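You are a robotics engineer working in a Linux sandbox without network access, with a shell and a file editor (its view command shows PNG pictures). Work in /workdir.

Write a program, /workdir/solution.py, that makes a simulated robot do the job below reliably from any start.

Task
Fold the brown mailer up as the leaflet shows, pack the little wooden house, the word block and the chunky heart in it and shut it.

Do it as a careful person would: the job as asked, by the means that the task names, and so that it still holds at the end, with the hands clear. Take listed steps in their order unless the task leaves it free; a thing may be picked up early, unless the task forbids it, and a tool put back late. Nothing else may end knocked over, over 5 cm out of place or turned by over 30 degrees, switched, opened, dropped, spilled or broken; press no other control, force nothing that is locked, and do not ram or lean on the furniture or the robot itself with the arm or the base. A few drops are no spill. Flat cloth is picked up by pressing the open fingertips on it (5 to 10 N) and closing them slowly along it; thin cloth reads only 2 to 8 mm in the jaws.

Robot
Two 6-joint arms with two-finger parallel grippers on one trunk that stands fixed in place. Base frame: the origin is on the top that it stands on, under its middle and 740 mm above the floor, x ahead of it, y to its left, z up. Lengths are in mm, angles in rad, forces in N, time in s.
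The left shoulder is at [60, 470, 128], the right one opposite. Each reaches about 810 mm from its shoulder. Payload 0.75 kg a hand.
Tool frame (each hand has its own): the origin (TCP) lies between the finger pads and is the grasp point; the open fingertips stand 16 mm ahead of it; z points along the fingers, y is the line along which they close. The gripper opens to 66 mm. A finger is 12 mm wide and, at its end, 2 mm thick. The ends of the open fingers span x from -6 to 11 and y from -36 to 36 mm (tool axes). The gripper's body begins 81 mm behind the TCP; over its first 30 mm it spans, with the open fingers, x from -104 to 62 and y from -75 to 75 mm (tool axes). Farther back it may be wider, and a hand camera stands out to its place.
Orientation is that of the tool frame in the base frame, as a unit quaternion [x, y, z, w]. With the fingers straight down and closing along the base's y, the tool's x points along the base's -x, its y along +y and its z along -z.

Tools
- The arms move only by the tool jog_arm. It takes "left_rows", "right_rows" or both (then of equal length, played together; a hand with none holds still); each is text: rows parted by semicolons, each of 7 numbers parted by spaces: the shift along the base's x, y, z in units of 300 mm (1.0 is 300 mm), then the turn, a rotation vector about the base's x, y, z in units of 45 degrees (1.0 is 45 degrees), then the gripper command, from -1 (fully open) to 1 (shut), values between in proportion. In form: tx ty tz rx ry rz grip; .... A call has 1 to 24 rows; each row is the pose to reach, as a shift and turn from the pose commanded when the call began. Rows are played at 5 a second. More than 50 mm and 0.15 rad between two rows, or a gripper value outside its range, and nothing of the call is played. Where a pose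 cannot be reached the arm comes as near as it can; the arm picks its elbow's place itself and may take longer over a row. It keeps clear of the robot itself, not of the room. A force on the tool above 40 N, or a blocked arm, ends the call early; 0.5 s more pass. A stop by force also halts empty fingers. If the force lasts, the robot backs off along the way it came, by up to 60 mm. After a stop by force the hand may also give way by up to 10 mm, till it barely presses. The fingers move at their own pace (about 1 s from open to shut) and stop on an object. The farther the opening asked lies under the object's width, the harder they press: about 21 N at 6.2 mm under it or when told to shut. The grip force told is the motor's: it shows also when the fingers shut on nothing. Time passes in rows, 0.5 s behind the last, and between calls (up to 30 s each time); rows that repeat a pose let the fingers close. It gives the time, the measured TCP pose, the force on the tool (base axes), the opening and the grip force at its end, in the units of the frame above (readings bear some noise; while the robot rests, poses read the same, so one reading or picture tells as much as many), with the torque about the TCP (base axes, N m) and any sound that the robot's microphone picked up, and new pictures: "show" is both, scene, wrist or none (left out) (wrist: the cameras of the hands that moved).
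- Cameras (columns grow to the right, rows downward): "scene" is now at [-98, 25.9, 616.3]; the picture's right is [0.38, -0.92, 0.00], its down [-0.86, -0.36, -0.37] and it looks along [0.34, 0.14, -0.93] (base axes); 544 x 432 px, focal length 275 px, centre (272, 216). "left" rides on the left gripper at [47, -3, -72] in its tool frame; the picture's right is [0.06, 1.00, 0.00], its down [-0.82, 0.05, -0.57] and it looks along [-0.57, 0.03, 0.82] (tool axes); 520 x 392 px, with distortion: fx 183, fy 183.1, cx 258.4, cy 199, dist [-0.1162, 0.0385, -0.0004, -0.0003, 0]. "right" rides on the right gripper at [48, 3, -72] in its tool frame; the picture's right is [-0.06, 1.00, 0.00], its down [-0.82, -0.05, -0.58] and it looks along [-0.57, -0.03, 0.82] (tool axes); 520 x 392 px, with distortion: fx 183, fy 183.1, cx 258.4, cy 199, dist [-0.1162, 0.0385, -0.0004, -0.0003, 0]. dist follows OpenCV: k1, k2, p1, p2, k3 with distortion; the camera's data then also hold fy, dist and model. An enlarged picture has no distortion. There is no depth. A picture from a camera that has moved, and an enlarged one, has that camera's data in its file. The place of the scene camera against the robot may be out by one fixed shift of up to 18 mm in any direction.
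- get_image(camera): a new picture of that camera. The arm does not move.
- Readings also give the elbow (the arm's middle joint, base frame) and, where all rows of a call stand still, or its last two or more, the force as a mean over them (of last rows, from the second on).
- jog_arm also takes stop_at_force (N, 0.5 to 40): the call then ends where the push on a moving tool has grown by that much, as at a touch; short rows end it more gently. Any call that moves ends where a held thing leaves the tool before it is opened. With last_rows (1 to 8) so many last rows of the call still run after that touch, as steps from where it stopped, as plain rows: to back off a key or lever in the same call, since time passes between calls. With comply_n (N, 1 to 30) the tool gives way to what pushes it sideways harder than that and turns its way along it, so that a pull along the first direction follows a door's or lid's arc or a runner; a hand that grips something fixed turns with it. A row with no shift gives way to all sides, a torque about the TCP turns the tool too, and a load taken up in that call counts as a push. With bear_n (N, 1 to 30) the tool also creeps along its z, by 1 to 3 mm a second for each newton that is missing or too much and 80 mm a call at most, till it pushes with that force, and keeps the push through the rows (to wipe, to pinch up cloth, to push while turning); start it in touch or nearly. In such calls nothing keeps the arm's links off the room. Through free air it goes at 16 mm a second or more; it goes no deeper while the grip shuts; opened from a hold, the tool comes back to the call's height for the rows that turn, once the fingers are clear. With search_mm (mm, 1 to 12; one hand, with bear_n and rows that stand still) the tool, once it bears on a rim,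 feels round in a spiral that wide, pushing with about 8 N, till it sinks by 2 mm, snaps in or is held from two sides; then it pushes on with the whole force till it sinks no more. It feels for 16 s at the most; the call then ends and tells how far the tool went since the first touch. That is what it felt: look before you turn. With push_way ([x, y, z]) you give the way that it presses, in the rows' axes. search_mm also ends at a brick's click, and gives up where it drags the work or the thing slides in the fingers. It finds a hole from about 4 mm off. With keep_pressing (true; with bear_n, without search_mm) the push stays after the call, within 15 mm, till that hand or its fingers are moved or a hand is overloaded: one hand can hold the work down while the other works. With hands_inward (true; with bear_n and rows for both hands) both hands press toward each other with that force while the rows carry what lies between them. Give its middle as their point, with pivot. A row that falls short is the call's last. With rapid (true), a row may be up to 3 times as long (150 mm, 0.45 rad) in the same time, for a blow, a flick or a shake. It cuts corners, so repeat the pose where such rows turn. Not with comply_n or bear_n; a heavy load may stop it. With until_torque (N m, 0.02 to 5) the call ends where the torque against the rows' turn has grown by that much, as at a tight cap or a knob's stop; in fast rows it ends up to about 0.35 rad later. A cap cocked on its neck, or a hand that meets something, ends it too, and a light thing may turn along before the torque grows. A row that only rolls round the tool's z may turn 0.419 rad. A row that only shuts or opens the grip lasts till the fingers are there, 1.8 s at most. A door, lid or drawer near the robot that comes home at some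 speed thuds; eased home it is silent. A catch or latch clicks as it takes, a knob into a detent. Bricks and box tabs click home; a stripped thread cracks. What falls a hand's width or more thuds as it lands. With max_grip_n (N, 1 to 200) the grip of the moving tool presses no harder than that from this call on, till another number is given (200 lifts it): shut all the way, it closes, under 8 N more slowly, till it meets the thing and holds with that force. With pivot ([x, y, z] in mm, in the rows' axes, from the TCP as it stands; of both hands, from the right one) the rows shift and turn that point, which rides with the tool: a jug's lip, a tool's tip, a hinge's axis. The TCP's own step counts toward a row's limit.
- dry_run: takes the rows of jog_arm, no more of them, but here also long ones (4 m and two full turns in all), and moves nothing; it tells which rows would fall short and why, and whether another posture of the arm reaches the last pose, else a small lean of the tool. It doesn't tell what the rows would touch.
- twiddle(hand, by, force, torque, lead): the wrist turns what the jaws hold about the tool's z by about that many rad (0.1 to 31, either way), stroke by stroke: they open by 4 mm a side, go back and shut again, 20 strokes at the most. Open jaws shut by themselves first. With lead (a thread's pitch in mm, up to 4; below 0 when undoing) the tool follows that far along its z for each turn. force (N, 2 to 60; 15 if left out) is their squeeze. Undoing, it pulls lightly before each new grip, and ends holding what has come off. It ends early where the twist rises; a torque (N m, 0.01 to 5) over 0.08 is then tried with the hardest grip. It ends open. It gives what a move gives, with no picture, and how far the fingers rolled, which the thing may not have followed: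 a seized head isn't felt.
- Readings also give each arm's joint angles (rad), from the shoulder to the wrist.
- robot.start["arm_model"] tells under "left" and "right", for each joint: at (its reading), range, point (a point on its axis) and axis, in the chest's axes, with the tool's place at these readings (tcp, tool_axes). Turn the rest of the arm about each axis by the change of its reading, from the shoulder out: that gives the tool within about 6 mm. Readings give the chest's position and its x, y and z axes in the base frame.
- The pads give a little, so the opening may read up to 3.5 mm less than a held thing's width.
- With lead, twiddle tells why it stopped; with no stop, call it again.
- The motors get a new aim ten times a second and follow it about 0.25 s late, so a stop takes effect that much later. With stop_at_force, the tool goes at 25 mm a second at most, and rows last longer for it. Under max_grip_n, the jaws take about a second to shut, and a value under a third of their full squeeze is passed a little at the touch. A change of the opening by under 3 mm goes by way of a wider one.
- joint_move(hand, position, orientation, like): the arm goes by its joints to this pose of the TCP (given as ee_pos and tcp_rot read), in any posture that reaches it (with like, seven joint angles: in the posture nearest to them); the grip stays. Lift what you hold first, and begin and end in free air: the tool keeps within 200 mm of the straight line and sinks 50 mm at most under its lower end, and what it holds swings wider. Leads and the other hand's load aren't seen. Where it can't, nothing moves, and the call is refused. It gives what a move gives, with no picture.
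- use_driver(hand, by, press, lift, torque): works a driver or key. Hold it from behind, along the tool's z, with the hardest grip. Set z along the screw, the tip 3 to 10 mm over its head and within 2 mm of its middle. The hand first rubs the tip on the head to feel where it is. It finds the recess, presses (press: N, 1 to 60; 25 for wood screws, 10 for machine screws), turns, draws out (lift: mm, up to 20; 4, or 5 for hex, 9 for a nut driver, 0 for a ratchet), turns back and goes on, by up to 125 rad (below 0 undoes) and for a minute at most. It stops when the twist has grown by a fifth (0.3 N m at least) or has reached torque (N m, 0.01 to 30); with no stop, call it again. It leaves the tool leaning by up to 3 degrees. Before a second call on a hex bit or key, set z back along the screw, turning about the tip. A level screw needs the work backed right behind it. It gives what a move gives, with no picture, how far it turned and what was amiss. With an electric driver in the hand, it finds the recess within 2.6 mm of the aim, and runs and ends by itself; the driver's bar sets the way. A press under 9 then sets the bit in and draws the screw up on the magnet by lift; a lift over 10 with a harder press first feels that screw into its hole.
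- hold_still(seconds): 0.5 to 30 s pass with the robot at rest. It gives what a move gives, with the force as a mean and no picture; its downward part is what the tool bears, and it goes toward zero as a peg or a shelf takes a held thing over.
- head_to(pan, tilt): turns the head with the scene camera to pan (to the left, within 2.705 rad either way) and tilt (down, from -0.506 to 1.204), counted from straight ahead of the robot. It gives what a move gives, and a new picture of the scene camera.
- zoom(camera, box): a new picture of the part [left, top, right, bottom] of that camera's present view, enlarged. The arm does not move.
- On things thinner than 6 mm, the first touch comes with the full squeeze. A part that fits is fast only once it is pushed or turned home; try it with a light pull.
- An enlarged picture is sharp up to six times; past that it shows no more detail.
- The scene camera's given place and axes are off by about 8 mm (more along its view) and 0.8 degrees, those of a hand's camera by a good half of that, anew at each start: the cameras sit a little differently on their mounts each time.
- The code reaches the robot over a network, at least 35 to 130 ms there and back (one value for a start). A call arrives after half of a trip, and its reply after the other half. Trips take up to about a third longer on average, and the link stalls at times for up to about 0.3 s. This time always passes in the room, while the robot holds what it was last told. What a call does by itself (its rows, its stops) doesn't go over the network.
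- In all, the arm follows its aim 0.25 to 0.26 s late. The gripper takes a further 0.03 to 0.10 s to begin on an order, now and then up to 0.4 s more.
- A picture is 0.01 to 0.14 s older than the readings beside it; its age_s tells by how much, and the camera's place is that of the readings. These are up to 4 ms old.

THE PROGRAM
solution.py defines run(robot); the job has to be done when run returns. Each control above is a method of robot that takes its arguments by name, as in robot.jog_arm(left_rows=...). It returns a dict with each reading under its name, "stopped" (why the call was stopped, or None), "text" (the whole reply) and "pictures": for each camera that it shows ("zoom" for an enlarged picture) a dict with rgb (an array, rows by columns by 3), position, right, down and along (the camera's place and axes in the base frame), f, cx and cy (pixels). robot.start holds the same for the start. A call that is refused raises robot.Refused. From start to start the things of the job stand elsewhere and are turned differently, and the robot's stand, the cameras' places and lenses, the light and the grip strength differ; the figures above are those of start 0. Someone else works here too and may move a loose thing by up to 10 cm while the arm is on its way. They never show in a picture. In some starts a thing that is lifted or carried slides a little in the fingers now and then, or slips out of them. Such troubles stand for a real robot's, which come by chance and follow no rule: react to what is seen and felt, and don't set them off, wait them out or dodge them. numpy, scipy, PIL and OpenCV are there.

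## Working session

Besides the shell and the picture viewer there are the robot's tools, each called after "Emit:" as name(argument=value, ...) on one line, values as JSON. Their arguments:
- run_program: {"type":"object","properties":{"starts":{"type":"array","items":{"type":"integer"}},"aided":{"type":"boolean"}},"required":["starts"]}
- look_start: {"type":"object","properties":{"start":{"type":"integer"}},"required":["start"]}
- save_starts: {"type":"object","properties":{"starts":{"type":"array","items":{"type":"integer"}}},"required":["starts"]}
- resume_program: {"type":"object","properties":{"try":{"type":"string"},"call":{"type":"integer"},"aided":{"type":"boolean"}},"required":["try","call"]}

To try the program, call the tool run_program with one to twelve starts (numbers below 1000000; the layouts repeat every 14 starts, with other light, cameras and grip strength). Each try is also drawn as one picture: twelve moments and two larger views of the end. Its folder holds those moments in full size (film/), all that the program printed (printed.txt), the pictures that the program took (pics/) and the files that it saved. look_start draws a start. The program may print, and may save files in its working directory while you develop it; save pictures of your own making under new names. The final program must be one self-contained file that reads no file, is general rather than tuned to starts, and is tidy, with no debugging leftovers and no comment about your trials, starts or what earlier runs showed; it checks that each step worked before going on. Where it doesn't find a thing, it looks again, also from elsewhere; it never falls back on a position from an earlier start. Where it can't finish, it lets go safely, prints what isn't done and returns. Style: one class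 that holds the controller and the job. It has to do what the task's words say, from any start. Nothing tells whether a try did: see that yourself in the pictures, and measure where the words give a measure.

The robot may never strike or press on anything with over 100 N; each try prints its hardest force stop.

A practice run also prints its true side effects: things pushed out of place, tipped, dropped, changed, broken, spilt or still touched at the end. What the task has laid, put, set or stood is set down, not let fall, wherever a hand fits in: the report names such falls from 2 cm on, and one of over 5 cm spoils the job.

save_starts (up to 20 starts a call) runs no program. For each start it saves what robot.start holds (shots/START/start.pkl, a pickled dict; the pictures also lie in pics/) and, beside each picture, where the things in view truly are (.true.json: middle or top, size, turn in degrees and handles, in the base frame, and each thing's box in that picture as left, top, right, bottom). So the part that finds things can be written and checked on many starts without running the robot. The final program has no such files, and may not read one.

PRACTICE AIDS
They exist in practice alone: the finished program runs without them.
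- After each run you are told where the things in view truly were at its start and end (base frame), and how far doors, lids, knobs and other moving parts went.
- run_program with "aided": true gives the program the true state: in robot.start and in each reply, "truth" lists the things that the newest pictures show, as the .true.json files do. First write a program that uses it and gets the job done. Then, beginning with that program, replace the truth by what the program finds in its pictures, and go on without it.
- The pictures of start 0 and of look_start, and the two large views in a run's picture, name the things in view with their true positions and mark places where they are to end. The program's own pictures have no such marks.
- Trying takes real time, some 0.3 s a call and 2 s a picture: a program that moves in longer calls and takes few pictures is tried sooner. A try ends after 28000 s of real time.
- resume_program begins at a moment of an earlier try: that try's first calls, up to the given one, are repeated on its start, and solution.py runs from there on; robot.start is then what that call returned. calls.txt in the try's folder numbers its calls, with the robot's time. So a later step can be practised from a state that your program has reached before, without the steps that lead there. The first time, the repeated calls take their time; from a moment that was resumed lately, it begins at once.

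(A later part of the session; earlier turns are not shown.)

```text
truly, parts that move: brown mailer right inner wall turns from 90 (shut) to 0 (open) degrees: 0 at the start, -0.1 to 108.2 on the way, 85.4 at the end; brown mailer right wall top turns from 90 (shut) to 0 (open) degrees: 0 at the start, -0.1 to 99 on the way, 93.9 at the end; brown mailer right back ear turns from 90 (shut) to 0 (open) degrees: 0 at the start, -41.8 to 145.4 on the way, 89.4 at the end; brown mailer right outer wall turns from 90 (shut) to 0 (open) degrees: -0 at the start, -0 to 90.5 on the way, 89.5 at the end; brown mailer right lid wing turns from 90 (shut) to 0 (open) degrees: 0 at the start, 0 to 0.3 on the way, 0.2 at the end; brown mailer right front ear turns from 90 (shut) to 0 (open) degrees: -0 at the start, -36.6 to 141.5 on the way, 89.5 at the end; brown mailer left front ear turns from 90 (shut) to 0 (open) degrees: -0 at the start, -36.6 to 143.1 on the way, 89.5 at the end; brown mailer lid turns from 90 (shut) to 0 (open) degrees: -0 at the start, -0.5 to 3 on the way, 1.4 at the end
Stopped, as the mailer could not be made out. Not done: pack the things, shut the lid.

start 21: the program ran to its end; ended at 1637 s after 855 calls; force stops 1, the hardest at 40 N; side effects: none; picture: runs/059_start21/film.png
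truly, at the start (base frame, mm): brown mailer middle [132.0, -144.0, 2.0], turned 78.0 degrees; little wooden house middle [83.0, 265.0, 13.0], turned -164.0 degrees; brown mailer inside top [128.0, -143.0, 3.0], turned 78.0 degrees; word block middle [8.0, 236.0, 13.0], turned 107.0 degrees; chunky heart middle [158.0, 296.0, 13.0], turned 120.0 degrees; brown mailer left front ear middle [187.0, -268.0, 2.0], turned to -0.0 degrees (shut 90.0, open 0.0); brown mailer left inner wall middle [95.0, -322.0, 2.0], turned to 0.0 degrees (shut 90.0, open 0.0); order tray middle [83.0, 265.0, 8.0], turned 112.0 degrees; brown mailer left wall top middle [101.0, -292.0, 2.0], turned to 0.0 degrees (shut 90.0, open 0.0); brown mailer left outer wall middle [108.0, -261.0, 2.0], turned to -0.0 degrees (shut 90.0, open 0.0); brown mailer front wall middle [211.0, -160.0, 2.0], turned to 0.0 degrees (shut 90.0, open 0.0)
truly, at the end (base frame, mm): brown mailer middle [208.0, -17.0, 2.0], turned -88.0 degrees; little wooden house middle [226.0, 28.0, 11.0], turned 91.0 degrees; brown mailer inside top [212.0, -17.0, 3.0], turned -88.0 degrees; word block middle [221.0, -62.0, 11.0], turned 3.0 degrees; chunky heart middle [196.0, -13.0, 11.0], turned -2.0 degrees; order tray middle [82.0, 266.0, 8.0], turned 112.0 degrees; brown mailer right wall top middle [211.0, -105.0, 58.0], turned to 94.4 degrees (shut 90.0, open 0.0); brown mailer right outer wall middle [211.0, -108.0, 30.0], turned to 89.5 degrees (shut 90.0, open 0.0); brown mailer right back ear middle [240.0, -103.0, 28.0], turned to 89.5 degrees (shut 90.0, open 0.0); brown mailer right inner wall middle [211.0, -101.0, 30.0], turned to 84.9 degrees (shut 90.0, open 0.0); brown mailer right lid wing middle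 [211.0, -95.0, 36.0], turned to 93.5 degrees (shut 90.0, open 0.0); brown mailer right front ear middle [179.0, -106.0, 30.0], turned to 89.4 degrees (shut 90.0, open 0.0); brown mailer left wall top middle [205.0, 71.0, 58.0], turned to 94.9 degrees (shut 90.0, open 0.0); brown mailer left back ear middle [234.0, 72.0, 28.0], turned to 89.5 degrees (shut 90.0, open 0.0); brown mailer left outer wall middle [205.0, 74.0, 30.0], turned to 89.5 degrees (shut 90.0, open 0.0); brown mailer left inner wall middle [205.0, 67.0, 30.0], turned to 84.4 degrees (shut 90.0, open 0.0)
truly, parts that move: brown mailer left front ear turns from 90 (shut) to 0 (open) degrees: -0 at the start, -40.2 to 143.8 on the way, 89.4 at the end; brown mailer left inner wall turns from 90 (shut) to 0 (open) degrees: 0 at the start, 0 to 107.4 on the way, 84.4 at the end; brown mailer left wall top turns from 90 (shut) to 0 (open) degrees: 0 at the start, -0.1 to 98.5 on the way, 94.9 at the end; brown mailer left outer wall turns from 90 (shut) to 0 (open) degrees: -0 at the start, -0.1 to 90.5 on the way, 89.5 at the end; brown mailer front wall turns from 90 (shut) to 0 (open) degrees: 0 at the start, 0 to 149.8 on the way, 85.2 at the end; brown mailer right inner wall turns from 90 (shut) to 0 (open) degrees: 0 at the start, 0 to 108.4 on the way, 84.9 at the end; brown mailer right wall top turns from 90 (shut) to 0 (open) degrees: 0 at the start, 0 to 98.2 on the way, 94.4 at the end; brown mailer left back ear turns from 90 (shut) to 0 (open) degrees: 0 at the start, -43.6 to 141.5 on the way, 89.5 at the end
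raise_side broke off: a pose was out of reach
pack broke off: there is no room for the word block
tuck_in broke off: stopped in row 1 (right hand): the force on the tool passed its limit at 40 N (the readings are from after the stop); the commanded pose is now the measured one
The mailer is folded, packed and shut.

start 22: the program ran to its end; ended at 1680 s after 825 calls; force stops 0; side effects: none; picture: runs/059_start22/film.png
truly, at the start (base frame, mm): brown mailer middle [158.0, -74.0, 2.0], turned 67.0 degrees; little wooden house middle [119.0, 256.0, 13.0], turned 173.0 degrees; brown mailer inside top [154.0, -73.0, 3.0], turned 67.0 degrees; word block middle [39.0, 258.0, 13.0], turned 84.0 degrees; chunky heart middle [200.0, 254.0, 13.0], turned 97.0 degrees; order tray middle [119.0, 256.0, 8.0], turned 89.0 degrees; brown mailer left front ear middle [189.0, -207.0, 2.0], turned to -0.0 degrees (shut 90.0, open 0.0); brown mailer right inner wall middle [228.0, 94.0, 2.0], turned to 0.0 degrees (shut 90.0, open 0.0); brown mailer left inner wall middle [88.0, -243.0, 2.0], turned to 0.0 degrees (shut 90.0, open 0.0); brown mailer left wall top middle [100.0, -214.0, 2.0], turned to 0.0 degrees (shut 90.0, open 0.0); brown mailer right wall top middle [216.0, 65.0, 2.0], turned to 0.0 degrees (shut 90.0, open 0.0); brown mailer front wall middle [233.0, -105.0, 2.0], turned to 0.0 degrees (shut 90.0, open 0.0); brown mailer left outer wall middle [112.0, -185.0, 2.0], turned to -0.0 degrees (shut 90.0, open 0.0)
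truly, at the end (base frame, mm): brown mailer middle [194.0, -21.0, 2.0], turned -89.0 degrees; little wooden house middle [211.0, 26.0, 11.0], turned 94.0 degrees; brown mailer inside top [198.0, -21.0, 3.0], turned -89.0 degrees; word block middle [210.0, -67.0, 11.0], turned -2.0 degrees; chunky heart middle [189.0, -13.0, 11.0], turned -171.0 degrees; order tray middle [122.0, 264.0, 8.0], turned 92.0 degrees; brown mailer right wall top middle [195.0, -108.0, 58.0], turned to 93.2 degrees (shut 90.0, open 0.0); brown mailer right back ear middle [224.0, -108.0, 28.0], turned to 89.5 degrees (shut 90.0, open 0.0); brown mailer right outer wall middle [195.0, -112.0, 30.0], turned to 89.5 degrees (shut 90.0, open 0.0); brown mailer right inner wall middle [195.0, -105.0, 30.0], turned to 86.1 degrees (shut 90.0, open 0.0); brown mailer right lid wing middle [196.0, -99.0, 36.0], turned to 92.7 degrees (shut 90.0, open 0.0); brown mailer right front ear middle [165.0, -109.0, 29.0], turned to 89.4 degrees (shut 90.0, open 0.0); brown mailer left wall top middle [193.0, 67.0, 58.0], turned to 94.8 degrees (shut 90.0, open 0.0); brown mailer left back ear middle [222.0, 67.0, 28.0], turned to 89.5 degrees (shut 90.0, open 0.0); brown mailer left outer wall middle [193.0, 70.0, 30.0], turned to 89.5 degrees (shut 90.0, open 0.0); brown mailer left inner wall middle [193.0, 63.0, 30.0], turned to 84.5 degrees (shut 90.0, open 0.0)
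truly, parts that move: brown mailer left front ear turns from 90 (shut) to 0 (open) degrees: -0 at the start, -44.6 to 153.4 on the way, 89.4 at the end; brown mailer right inner wall turns from 90 (shut) to 0 (open) degrees: 0 at the start, 0 to 109.1 on the way, 86.1 at the end; brown mailer left inner wall turns from 90 (shut) to 0 (open) degrees: 0 at the start, -0.1 to 109.9 on the way, 84.5 at the end; brown mailer left wall top turns from 90 (shut) to 0 (open) degrees: 0 at the start, -0.1 to 99.4 on the way, 94.8 at the end; brown mailer right wall top turns from 90 (shut) to 0 (open) degrees: 0 at the start, 0 to 98.2 on the way, 93.2 at the end; brown mailer front wall turns from 90 (shut) to 0 (open) degrees: 0 at the start, 0 to 150.8 on the way, 89.1 at the end; brown mailer left outer wall turns from 90 (shut) to 0 (open) degrees: -0 at the start, -0.1 to 90.5 on the way, 89.5 at the end; brown mailer right outer wall turns from 90 (shut) to 0 (open) degrees: -0 at the start, -0.1 to 90.5 on the way, 89.5 at the end
The mailer is folded, packed and shut.

start 23: the program ran to its end; ended at 1466 s after 762 calls; force stops 0; side effects: none; picture: runs/059_start23/film.png
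truly, at the start (base frame, mm): brown mailer middle [185.0, -36.0, 2.0], turned 124.0 degrees; little wooden house middle [125.0, 251.0, 13.0], turned 166.0 degrees; brown mailer inside top [182.0, -39.0, 3.0], turned 124.0 degrees; word block middle [46.0, 263.0, 13.0], turned 77.0 degrees; chunky heart middle [205.0, 240.0, 13.0], turned 90.0 degrees; brown mailer front wall middle [252.0, 9.0, 2.0], turned to 0.0 degrees (shut 90.0, open 0.0); brown mailer left front ear middle [313.0, -83.0, 2.0], turned to -0.0 degrees (shut 90.0, open 0.0); brown mailer right front ear middle [190.0, 100.0, 2.0], turned to -0.0 degrees (shut 90.0, open 0.0); brown mailer left outer wall middle [252.0, -136.0, 2.0], turned to -0.0 degrees (shut 90.0, open 0.0); brown mailer left wall top middle [270.0, -162.0, 2.0], turned to 0.0 degrees (shut 90.0, open 0.0); brown mailer right outer wall middle [119.0, 63.0, 2.0], turned to -0.0 degrees (shut 90.0, open 0.0); brown mailer back wall middle [118.0, -82.0, 2.0], turned to -0.0 degrees (shut 90.0, open 0.0); brown mailer left inner wall middle [288.0, -188.0, 2.0], turned to 0.0 degrees (shut 90.0, open 0.0); brown mailer right wall top middle [101.0, 89.0, 2.0], turned to 0.0 degrees (shut 90.0, open 0.0); brown mailer left back ear middle [181.0, -172.0, 2.0], turned to 0.0 degrees (shut 90.0, open 0.0); brown mailer right inner wall middle [83.0, 115.0, 2.0], turned to 0.0 degrees (shut 90.0, open 0.0)
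truly, at the end (base frame, mm): brown mailer middle [211.0, -9.0, 2.0], turned -88.0 degrees; little wooden house middle [224.0, 37.0, 11.0], turned 94.0 degrees; brown mailer inside top [215.0, -8.0, 3.0], turned -88.0 degrees; word block middle [227.0, -56.0, 11.0], turned 0.0 degrees; chunky heart middle [203.0, -9.0, 11.0], turned 1.0 degrees; order tray middle [125.0, 252.0, 8.0], turned 82.0 degrees; brown mailer right wall top middle [214.0, -96.0, 58.0], turned to 93.9 degrees (shut 90.0, open 0.0); brown mailer right outer wall middle [214.0, -100.0, 30.0], turned to 89.5 degrees (shut 90.0, open 0.0); brown mailer right back ear middle [243.0, -95.0, 28.0], turned to 89.5 degrees (shut 90.0, open 0.0); brown mailer right inner wall middle [214.0, -92.0, 30.0], turned to 85.3 degrees (shut 90.0, open 0.0); brown mailer left wall top middle [208.0, 79.0, 58.0], turned to 94.9 degrees (shut 90.0, open 0.0); brown mailer right lid wing middle [215.0, -88.0, 35.0], turned to 88.9 degrees (shut 90.0, open 0.0); brown mailer right front ear middle [184.0, -97.0, 29.0], turned to 89.4 degrees (shut 90.0, open 0.0); brown mailer left outer wall middle [208.0, 82.0, 30.0], turned to 89.5 degrees (shut 90.0, open 0.0); brown mailer left inner wall middle [208.0, 75.0, 30.0], turned to 84.3 degrees (shut 90.0, open 0.0); brown mailer left lid wing middle [209.0, 71.0, 36.0], turned to 88.9 degrees (shut 90.0, open 0.0)
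truly, parts that move: brown mailer front wall turns from 90 (shut) to 0 (open) degrees: 0 at the start, 0 to 148.4 on the way, 89.1 at the end; brown mailer left front ear turns from 90 (shut) to 0 (open) degrees: -0 at the start, -34.4 to 144.4 on the way, 89.4 at the end; brown mailer right front ear turns from 90 (shut) to 0 (open) degrees: -0 at the start, -34.4 to 141.4 on the way, 89.4 at the end; brown mailer left outer wall turns from 90 (shut) to 0 (open) degrees: -0 at the start, -0.1 to 90.5 on the way, 89.5 at the end; brown mailer left wall top turns from 90 (shut) to 0 (open) degrees: 0 at the start, 0 to 99.1 on the way, 94.9 at the end; brown mailer right outer wall turns from 90 (shut) to 0 (open) degrees: -0 at the start, -0 to 90.5 on the way, 89.5 at the end; brown mailer back wall turns from 90 (shut) to 0 (open) degrees: -0 at the start, -0.3 to 149.9 on the way, 91.3 at the end; brown mailer left inner wall turns from 90 (shut) to 0 (open) degrees: 0 at the start, 0 to 108 on the way, 84.3 at the end
move_mailer broke off: the right hand cannot reach its work
The mailer is folded, packed and shut.

start 25: the program ran to its end; ended at 694 s after 331 calls; force stops 0; side effects: none; picture: runs/059_start25/film.png
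truly, at the start (base frame, mm): brown mailer middle [200.0, -116.0, 2.0], turned 66.0 degrees; little wooden house middle [86.0, 214.0, 13.0], turned 12.0 degrees; brown mailer inside top [196.0, -115.0, 3.0], turned 66.0 degrees; word block middle [162.0, 239.0, 13.0], turned -77.0 degrees; chunky heart middle [9.0, 188.0, 13.0], turned -64.0 degrees; brown mailer right front ear middle [318.0, -49.0, 2.0], turned to -0.0 degrees (shut 90.0, open 0.0); brown mailer right outer wall middle [249.0, -8.0, 2.0], turned to -0.0 degrees (shut 90.0, open 0.0); brown mailer right wall top middle [262.0, 21.0, 2.0], turned to 0.0 degrees (shut 90.0, open 0.0); brown mailer right inner wall middle [275.0, 50.0, 2.0], turned to 0.0 degrees (shut 90.0, open 0.0); brown mailer front wall middle [273.0, -150.0, 2.0], turned to 0.0 degrees (shut 90.0, open 0.0); brown mailer right back ear middle [173.0, 17.0, 2.0], turned to 0.0 degrees (shut 90.0, open 0.0); brown mailer back wall middle [126.0, -83.0, 2.0], turned to -0.0 degrees (shut 90.0, open 0.0); brown mailer right lid wing middle [95.0, 41.0, 2.0], turned to 0.0 degrees (shut 90.0, open 0.0); brown mailer left front ear middle [227.0, -250.0, 2.0], turned to -0.0 degrees (shut 90.0, open 0.0); brown mailer left outer wall middle [150.0, -225.0, 2.0], turned to -0.0 degrees (shut 90.0, open 0.0); brown mailer lid middle [54.0, -50.0, 2.0], turned to -0.0 degrees (shut 90.0, open 0.0)
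truly, at the end (base frame, mm): brown mailer middle [205.0, -73.0, 2.0], turned -99.0 degrees; little wooden house middle [86.0, 214.0, 13.0], turned 12.0 degrees; brown mailer inside top [209.0, -74.0, 3.0], turned -99.0 degrees; word block middle [162.0, 239.0, 13.0], turned -77.0 degrees; chunky heart middle [9.0, 188.0, 13.0], turned -64.0 degrees; brown mailer right lid wing middle [251.0, -182.0, 110.0], turned to -0.4 degrees (shut 90.0, open 0.0); brown mailer right inner wall middle [176.0, -253.0, 3.0], turned to 0.7 degrees (shut 90.0, open 0.0); brown mailer right wall top middle [181.0, -223.0, 2.0], turned to 1.0 degrees (shut 90.0, open 0.0); brown mailer right back ear middle [223.0, -166.0, 31.0], turned to 85.5 degrees (shut 90.0, open 0.0); brown mailer tuck flap middle [273.0, -84.0, 184.0], turned to -0.0 degrees (shut 90.0, open 0.0); brown mailer right outer wall middle [186.0, -191.0, 2.0], turned to 0.4 degrees (shut 90.0, open 0.0); brown mailer right front ear middle [160.0, -156.0, 30.0], turned to 84.9 degrees (shut 90.0, open 0.0); brown mailer lid middle [266.0, -83.0, 109.0], turned to 0.9 degrees (shut 90.0, open 0.0); order tray middle [86.0, 214.0, 8.0], turned -72.0 degrees; brown mailer back wall middle [260.0, -82.0, 30.0], turned to 84.3 degrees (shut 90.0, open 0.0); brown mailer left inner wall middle [234.0, 107.0, 3.0], turned to 0.9 degrees (shut 90.0, open 0.0)
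truly, parts that move: brown mailer right front ear turns from 90 (shut) to 0 (open) degrees: -0 at the start, -27.4 to 143.4 on the way, 84.9 at the end; brown mailer right outer wall turns from 90 (shut) to 0 (open) degrees: -0 at the start, -0 to 0.9 on the way, 0.4 at the end; brown mailer right wall top turns from 90 (shut) to 0 (open) degrees: 0 at the start, -0.1 to 1.2 on the way, 1 at the end; brown mailer right inner wall turns from 90 (shut) to 0 (open) degrees: 0 at the start, -0.1 to 0.8 on the way, 0.7 at the end; brown mailer front wall turns from 90 (shut) to 0 (open) degrees: 0 at the start, 0 to 146.2 on the way, 86.7 at the end; brown mailer right back ear turns from 90 (shut) to 0 (open) degrees: 0 at the start, -27.5 to 144.4 on the way, 85.5 at the end; brown mailer back wall turns from 90 (shut) to 0 (open) degrees: -0 at the start, -0.5 to 147.7 on the way, 84.3 at the end; brown mailer right lid wing turns from 90 (shut) to 0 (open) degrees: 0 at the start, -15.5 to 0.1 on the way, -0.4 at the end
raise_side broke off: the right hand cannot reach its work
raise_side broke off: the right hand cannot reach its work
raise_side broke off: the right hand cannot reach its work
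raise_side broke off: the right hand cannot reach its work
raise_side broke off: the right hand cannot reach its work
Stopped, as raise_side did not succeed. Not done: fold the box, pack the things, shut the lid.

start 26: the program ran to its end; ended at 1656 s after 865 calls; force stops 1, the hardest at 40 N; side effects: none; picture: runs/059_start26/film.png
truly, at the start (base frame, mm): brown mailer middle [171.0, -74.0, 2.0], turned 107.0 degrees; little wooden house middle [74.0, 235.0, 13.0], turned -173.0 degrees; brown mailer inside top [167.0, -75.0, 3.0], turned 107.0 degrees; word block middle [-4.0, 217.0, 13.0], turned 98.0 degrees; chunky heart middle [153.0, 253.0, 13.0], turned 111.0 degrees; brown mailer left inner wall middle [224.0, -249.0, 2.0], turned to 0.0 degrees (shut 90.0, open 0.0); brown mailer left wall top middle [215.0, -219.0, 2.0], turned to 0.0 degrees (shut 90.0, open 0.0); brown mailer left front ear middle [279.0, -157.0, 2.0], turned to -0.0 degrees (shut 90.0, open 0.0); brown mailer left outer wall middle [206.0, -189.0, 2.0], turned to -0.0 degrees (shut 90.0, open 0.0); order tray middle [74.0, 235.0, 8.0], turned 103.0 degrees; brown mailer left back ear middle [127.0, -203.0, 2.0], turned to 0.0 degrees (shut 90.0, open 0.0)
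truly, at the end (base frame, mm): brown mailer middle [199.0, -10.0, 2.0], turned -95.0 degrees; little wooden house middle [220.0, 34.0, 11.0], turned 88.0 degrees; brown mailer inside top [203.0, -10.0, 3.0], turned -95.0 degrees; word block middle [211.0, -58.0, 11.0], turned -3.0 degrees; chunky heart middle [190.0, -3.0, 11.0], turned -6.0 degrees; order tray middle [74.0, 235.0, 8.0], turned 103.0 degrees; brown mailer right wall top middle [192.0, -97.0, 58.0], turned to 94.1 degrees (shut 90.0, open 0.0); brown mailer right back ear middle [221.0, -100.0, 28.0], turned to 89.5 degrees (shut 90.0, open 0.0); brown mailer right outer wall middle [192.0, -101.0, 30.0], turned to 89.5 degrees (shut 90.0, open 0.0); brown mailer left wall top middle [207.0, 77.0, 58.0], turned to 95.0 degrees (shut 90.0, open 0.0); brown mailer right inner wall middle [192.0, -94.0, 30.0], turned to 85.2 degrees (shut 90.0, open 0.0); brown mailer right lid wing middle [193.0, -88.0, 36.0], turned to 93.2 degrees (shut 90.0, open 0.0); brown mailer right front ear middle [162.0, -95.0, 29.0], turned to 89.4 degrees (shut 90.0, open 0.0); brown mailer left outer wall middle [207.0, 81.0, 30.0], turned to 89.5 degrees (shut 90.0, open 0.0); brown mailer left inner wall middle [206.0, 74.0, 30.0], turned to 84.3 degrees (shut 90.0, open 0.0); brown mailer left lid wing middle [207.0, 69.0, 36.0], turned to 91.7 degrees (shut 90.0, open 0.0)
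truly, parts that move: brown mailer left inner wall turns from 90 (shut) to 0 (open) degrees: 0 at the start, -0.1 to 109.1 on the way, 84.3 at the end; brown mailer left wall top turns from 90 (shut) to 0 (open) degrees: 0 at the start, 0 to 99.1 on the way, 95 at the end; brown mailer left front ear turns from 90 (shut) to 0 (open) degrees: -0 at the start, -33.2 to 142.8 on the way, 89.4 at the end; brown mailer left outer wall turns from 90 (shut) to 0 (open) degrees: -0 at the start, -0.3 to 90.5 on the way, 89.5 at the end; brown mailer left back ear turns from 90 (shut) to 0 (open) degrees: 0 at the start, -31.9 to 146.9 on the way, 89.5 at the end; brown mailer left lid wing turns from 90 (shut) to 0 (open) degrees: 0 at the start, -1 to 155.5 on the way, 91.7 at the end; brown mailer front wall turns from 90 (shut) to 0 (open) degrees: -0 at the start, -0 to 148.2 on the way, 89 at the end; brown mailer back wall turns from 90 (shut) to 0 (open) degrees: -0 at the start, -1.2 to 149.3 on the way, 91.3 at the end
scoop_front broke off: a pose was out of reach
scoop_front broke off: stopped in row 3 (left hand): the arm was blocked (hand on the other arm); the commanded pose is now the measured one
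scoop_front broke off: stopped in row 3 (right hand): the force on the tool passed its limit at 40 N (the readings are from after the stop); the commanded pose is now the measured one
pack broke off: there is no room for the word block
The mailer is folded, packed and shut.

start 27: the program ran to its end; ended at 1024 s after 437 calls; force stops 0; side effects: none; picture: runs/059_start27/film.png
truly, at the start (base frame, mm): brown mailer middle [145.0, -62.0, 2.0], turned 108.0 degrees; little wooden house middle [99.0, 255.0, 13.0], turned 143.0 degrees; brown mailer inside top [141.0, -63.0, 3.0], turned 108.0 degrees; word block middle [30.0, 297.0, 13.0], turned 54.0 degrees; chunky heart middle [168.0, 213.0, 13.0], turned 67.0 degrees; brown mailer front wall middle [222.0, -36.0, 2.0], turned to 0.0 degrees (shut 90.0, open 0.0); brown mailer right front ear middle [186.0, 68.0, 2.0], turned to -0.0 degrees (shut 90.0, open 0.0); brown mailer left front ear middle [255.0, -141.0, 2.0], turned to -0.0 degrees (shut 90.0, open 0.0); brown mailer right outer wall middle [107.0, 52.0, 2.0], turned to 0.0 degrees (shut 90.0, open 0.0); brown mailer right wall top middle [97.0, 82.0, 2.0], turned to 0.0 degrees (shut 90.0, open 0.0); brown mailer left outer wall middle [183.0, -175.0, 2.0], turned to -0.0 degrees (shut 90.0, open 0.0); brown mailer right inner wall middle [88.0, 112.0, 2.0], turned to 0.0 degrees (shut 90.0, open 0.0); brown mailer left wall top middle [193.0, -205.0, 2.0], turned to 0.0 degrees (shut 90.0, open 0.0); brown mailer back wall middle [68.0, -87.0, 2.0], turned to -0.0 degrees (shut 90.0, open 0.0); brown mailer right back ear middle [35.0, 18.0, 2.0], turned to 0.0 degrees (shut 90.0, open 0.0); brown mailer left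 inner wall middle [202.0, -235.0, 2.0], turned to 0.0 degrees (shut 90.0, open 0.0)
truly, at the end (base frame, mm): brown mailer middle [258.0, 20.0, 2.0], turned -149.0 degrees; little wooden house middle [99.0, 256.0, 13.0], turned 143.0 degrees; brown mailer inside top [260.0, 16.0, 3.0], turned -149.0 degrees; word block middle [30.0, 297.0, 13.0], turned 54.0 degrees; chunky heart middle [168.0, 214.0, 13.0], turned 67.0 degrees; order tray middle [99.0, 256.0, 8.0], turned 59.0 degrees; brown mailer right lid wing middle [210.0, -94.0, 108.0], turned to 18.5 degrees (shut 90.0, open 0.0); brown mailer left front ear middle [319.0, 130.0, 27.0], turned to -18.3 degrees (shut 90.0, open 0.0); brown mailer tuck flap middle [308.0, -64.0, 180.0], turned to 1.1 degrees (shut 90.0, open 0.0); brown mailer lid middle [299.0, -48.0, 106.0], turned to -0.4 degrees (shut 90.0, open 0.0); brown mailer right back ear middle [191.0, -80.0, 30.0], turned to 20.7 degrees (shut 90.0, open 0.0); brown mailer front wall middle [229.0, 68.0, 29.0], turned to 82.4 degrees (shut 90.0, open 0.0); brown mailer left inner wall middle [415.0, 113.0, 2.0], turned to 0.7 degrees (shut 90.0, open 0.0); brown mailer left wall top middle [388.0, 97.0, 2.0], turned to 0.7 degrees (shut 90.0, open 0.0); brown mailer left outer wall middle [361.0, 81.0, 2.0], turned to 0.1 degrees (shut 90.0, open 0.0); brown mailer left lid wing middle [358.0, 10.0, 112.0], turned to 86.2 degrees (shut 90.0, open 0.0)
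truly, parts that move: brown mailer front wall turns from 90 (shut) to 0 (open) degrees: 0 at the start, 0 to 149.7 on the way, 82.4 at the end; brown mailer right front ear turns from 90 (shut) to 0 (open) degrees: -0 at the start, -39.9 to -0 on the way, -18.3 at the end; brown mailer left front ear turns from 90 (shut) to 0 (open) degrees: -0 at the start, -39.9 to -0 on the way, -18.3 at the end; brown mailer right outer wall turns from 90 (shut) to 0 (open) degrees: 0 at the start, 0 to 0.5 on the way, 0 at the end; brown mailer right wall top turns from 90 (shut) to 0 (open) degrees: 0 at the start, 0 to 1.2 on the way, 0.6 at the end; brown mailer left outer wall turns from 90 (shut) to 0 (open) degrees: -0 at the start, -0.1 to 8.6 on the way, 0.1 at the end; brown mailer right inner wall turns from 90 (shut) to 0 (open) degrees: 0 at the start, 0 to 1.3 on the way, 0.8 at the end; brown mailer left wall top turns from 90 (shut) to 0 (open) degrees: 0 at the start, 0 to 1.7 on the way, 0.7 at the end
Stopped, as fold_back_ear did not succeed. Not done: fold the box, pack the things, shut the lid.
```

```bash
cd /workdir; cp -r src src_bak_059
cat > lg.sh <<'E'
#!/bin/bash
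# lg.sh RUN from-pattern [n]
cut -c1-190 runs/$1/log.txt | sed 's/(the readings.*//' | grep -v FAILED | awk -v p="$2" '$0~p{f=1} f' | head -${3:-40}
E
chmod +x lg.sh; ./lg.sh 059_start17 "^pack word" 16; echo; ./lg.sh 059_start19 "^pack chunky" 20; echo; ./lg.sh 059_start18 "^pack chunky" 32
```

```text
pack word block #516 t=1105 real=823
   locate block 150 [ 31. 315.  21.] -20 err [ 1. -2.  0.] tilt0
   locate block 110 [ 31. 318.  21.] -20 err [1. 0. 0.] tilt0
   locate block 16 [211. 133.  84.] -96 err [ 1. -1. -1.] tilt1
  #538 SEEN 0.88 1s [179. -18.] -88  | ERR [ 1. -1.] -0 e-b=-6
   locate heart 75 [-11.  -7.  19.] -82 err [-2.  0.  0.] tilt0
   locate house 75 [-45.  20.  19.] 94 err [ 2. -0.  0.] tilt0
   locate block 75 [48. 12. 19.] -90 err [-1. -1.  0.] tilt0
crease_tuck right #539 t=1148 real=852
   #556 dwell: moved [-2.8 -0.4] 0.8 tilt1 BW=90 e-f=90 i-=85 lid=3 tuck=108
  #572 SEEN 0.90 2s [180. -15.] -87 lid=1 tuck=63 | ERR [ 1. -1.] -0 e-b=-6
move_mailer right #572 t=1225 real=915
   tight right 1.0/-3
   >> 576 stopped in row 4 (right hand): the force on the tool passed its limit at 45 N 
   #577 failed: moved [-88.5   5.4] -5.5 BW=90 FW=91 e-f=90 lid=5 tuck=110
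    r tip [ -6.2 -52.9  58.8] err [0. 0. 0.] F [ 2.9 -1.5  5.1] w 39.7 q [ 82  23  88   0  65 167]

pack chunky heart #508 t=1023 real=763
   locate heart 150 [295. 319.  21.] -168 err [-3. -3.  0.] tilt0
   locate heart 110 [297. 323.  21.] -166 err [-1.  1.  0.] tilt0
   locate heart 16 [198. 134.  86.] 86 err [ 1. -0. -0.] tilt1
  #532 SEEN 0.91 1s [217. -18.] -89  | ERR [ 1. -0.] 0 e-b=-4
   locate heart 75 [ -9. -16.  19.] -46 err [-3.  7.  0.] tilt0
pack little wooden house #533 t=1064 real=787
   locate house 150 [217. 313.  21.] 180 err [ 0. -1.  0.] tilt0
   locate house 110 [217. 314.  21.] 178 err [ 0. -0.  0.] tilt0
   locate house 16 None  
  #565 SEEN -1.00 24s [ 137. -124.] -36 FW=93 e-b=77 w-=-3 | ERR [-2. -6.] -5 lid=-4
end #565 t=1113 real=841

pack chunky heart #548 t=1166 real=863
   locate heart 150 [-12. 304.  21.] -2 err [-0. -4.  0.] tilt0
   locate heart 110 [-14. 307.  21.] 0 err [-2. -1.  0.] tilt0
   locate heart 16 [191. 124.  84.] -88 err [-1. -0. -0.] tilt0
  #575 SEEN 0.92 1s [202. -26.] -90  | ERR [ 1. -0.] 0 
   locate heart 75 [  1. -11.  19.] -90 err [-1. -0.  0.] tilt0
pack little wooden house #576 t=1214 real=892
   locate house 150 [ 68. 292.  21.] -14 err [-0. -4.  0.] tilt0
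   locate house 110 [ 67. 294.  21.] -14 err [-2. -2.  0.] tilt0
   locate house 16 [215. 123.  86.] -92 err [-3. -1. -0.] tilt1
  #597 SEEN 0.92 1s [200. -22.] -93  | ERR [ 1. -0.] 0 
   locate heart 75 [ 13. -10.  19.] -94 err [-2.  0.  0.] tilt0
   locate house 75 [-44.  13.  19.] -92 err [-2. -1.  0.] tilt0
pack word block #598 t=1254 real=919
   #599 failed: moved [-0.1 -0.8] -0.2 
  #600 SEEN 0.91 1s [200. -22.] -93  | ERR [ 1. -0.] 0 
   locate heart 75 [ 13. -10.  19.] -94 err [-1.  0.  0.] tilt0
   locate house 75 [-45.  13.  19.] -92 err [-2. -1.  0.] tilt0
pack chunky heart #601 t=1254 real=921
   locate heart 150 None  
   locate heart 150 [189. -34.  19.] -94 err [-2.  0.  0.] tilt0
   locate heart 110 [190. -34.  19.] -94 err [-1.  1.  0.] tilt0
   locate heart 16 [ 181. -171.   85.] -92 err [0. 0. 0.] tilt0
  #623 SEEN 0.91 1s [200. -22.] -93  | ERR [ 1. -0.] 0 
   locate heart 75 [ 19. -17.  19.] 38 err [-4. -6.  0.] tilt0
   locate house 75 [-45.  13.  19.] -92 err [-2. -1.  0.] tilt0
pack word block #624 t=1296 real=946
   locate block 150 [145. 280.  21.] 166 err [-3. -4.  0.] tilt0
   locate block 110 [146. 282.  21.] 166 err [-2. -1.  0.] tilt0
   locate block 16 [226. 128.  84.] 88 err [-1.  0. -0.] tilt1
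  #647 SEEN 0.90 6s [208.  23.] -86  | ERR [1. 0.] 0 e-f=-4
   locate heart 75 [ 12. -26.  19.] 38 err [-1. -8.  0.] tilt0
```

```bash
cd /workdir && wc -l src/* && ls
```

```text
   106 src/dev.py
   231 src/p0.py
   243 src/p1.py
   191 src/p2.py
   175 src/p2b.py
    68 src/p2c.py
   474 src/p3.py
   106 src/p4.py
   150 src/p5.py
    98 src/p6.py
     3 src/x.py
  1845 total
an.py
an2.py
base.py
cal0.py
e.py
e2.py
e_.py
ed.py
fit0.py
fit_013_start1.pkl
fit_013_start15.pkl
fr0.py
fr1.py
geo.py
k1.txt
k2.txt
kin.py
last.sh
lay.py
lg.sh
mk.sh
mont.py
pics
rect.py
runs
shots
solution.py
src
src_bak_053
src_bak_054
src_bak_058
src_bak_059
start0
t.py
t2.py
t3.py
trk.py
v
why.py
```

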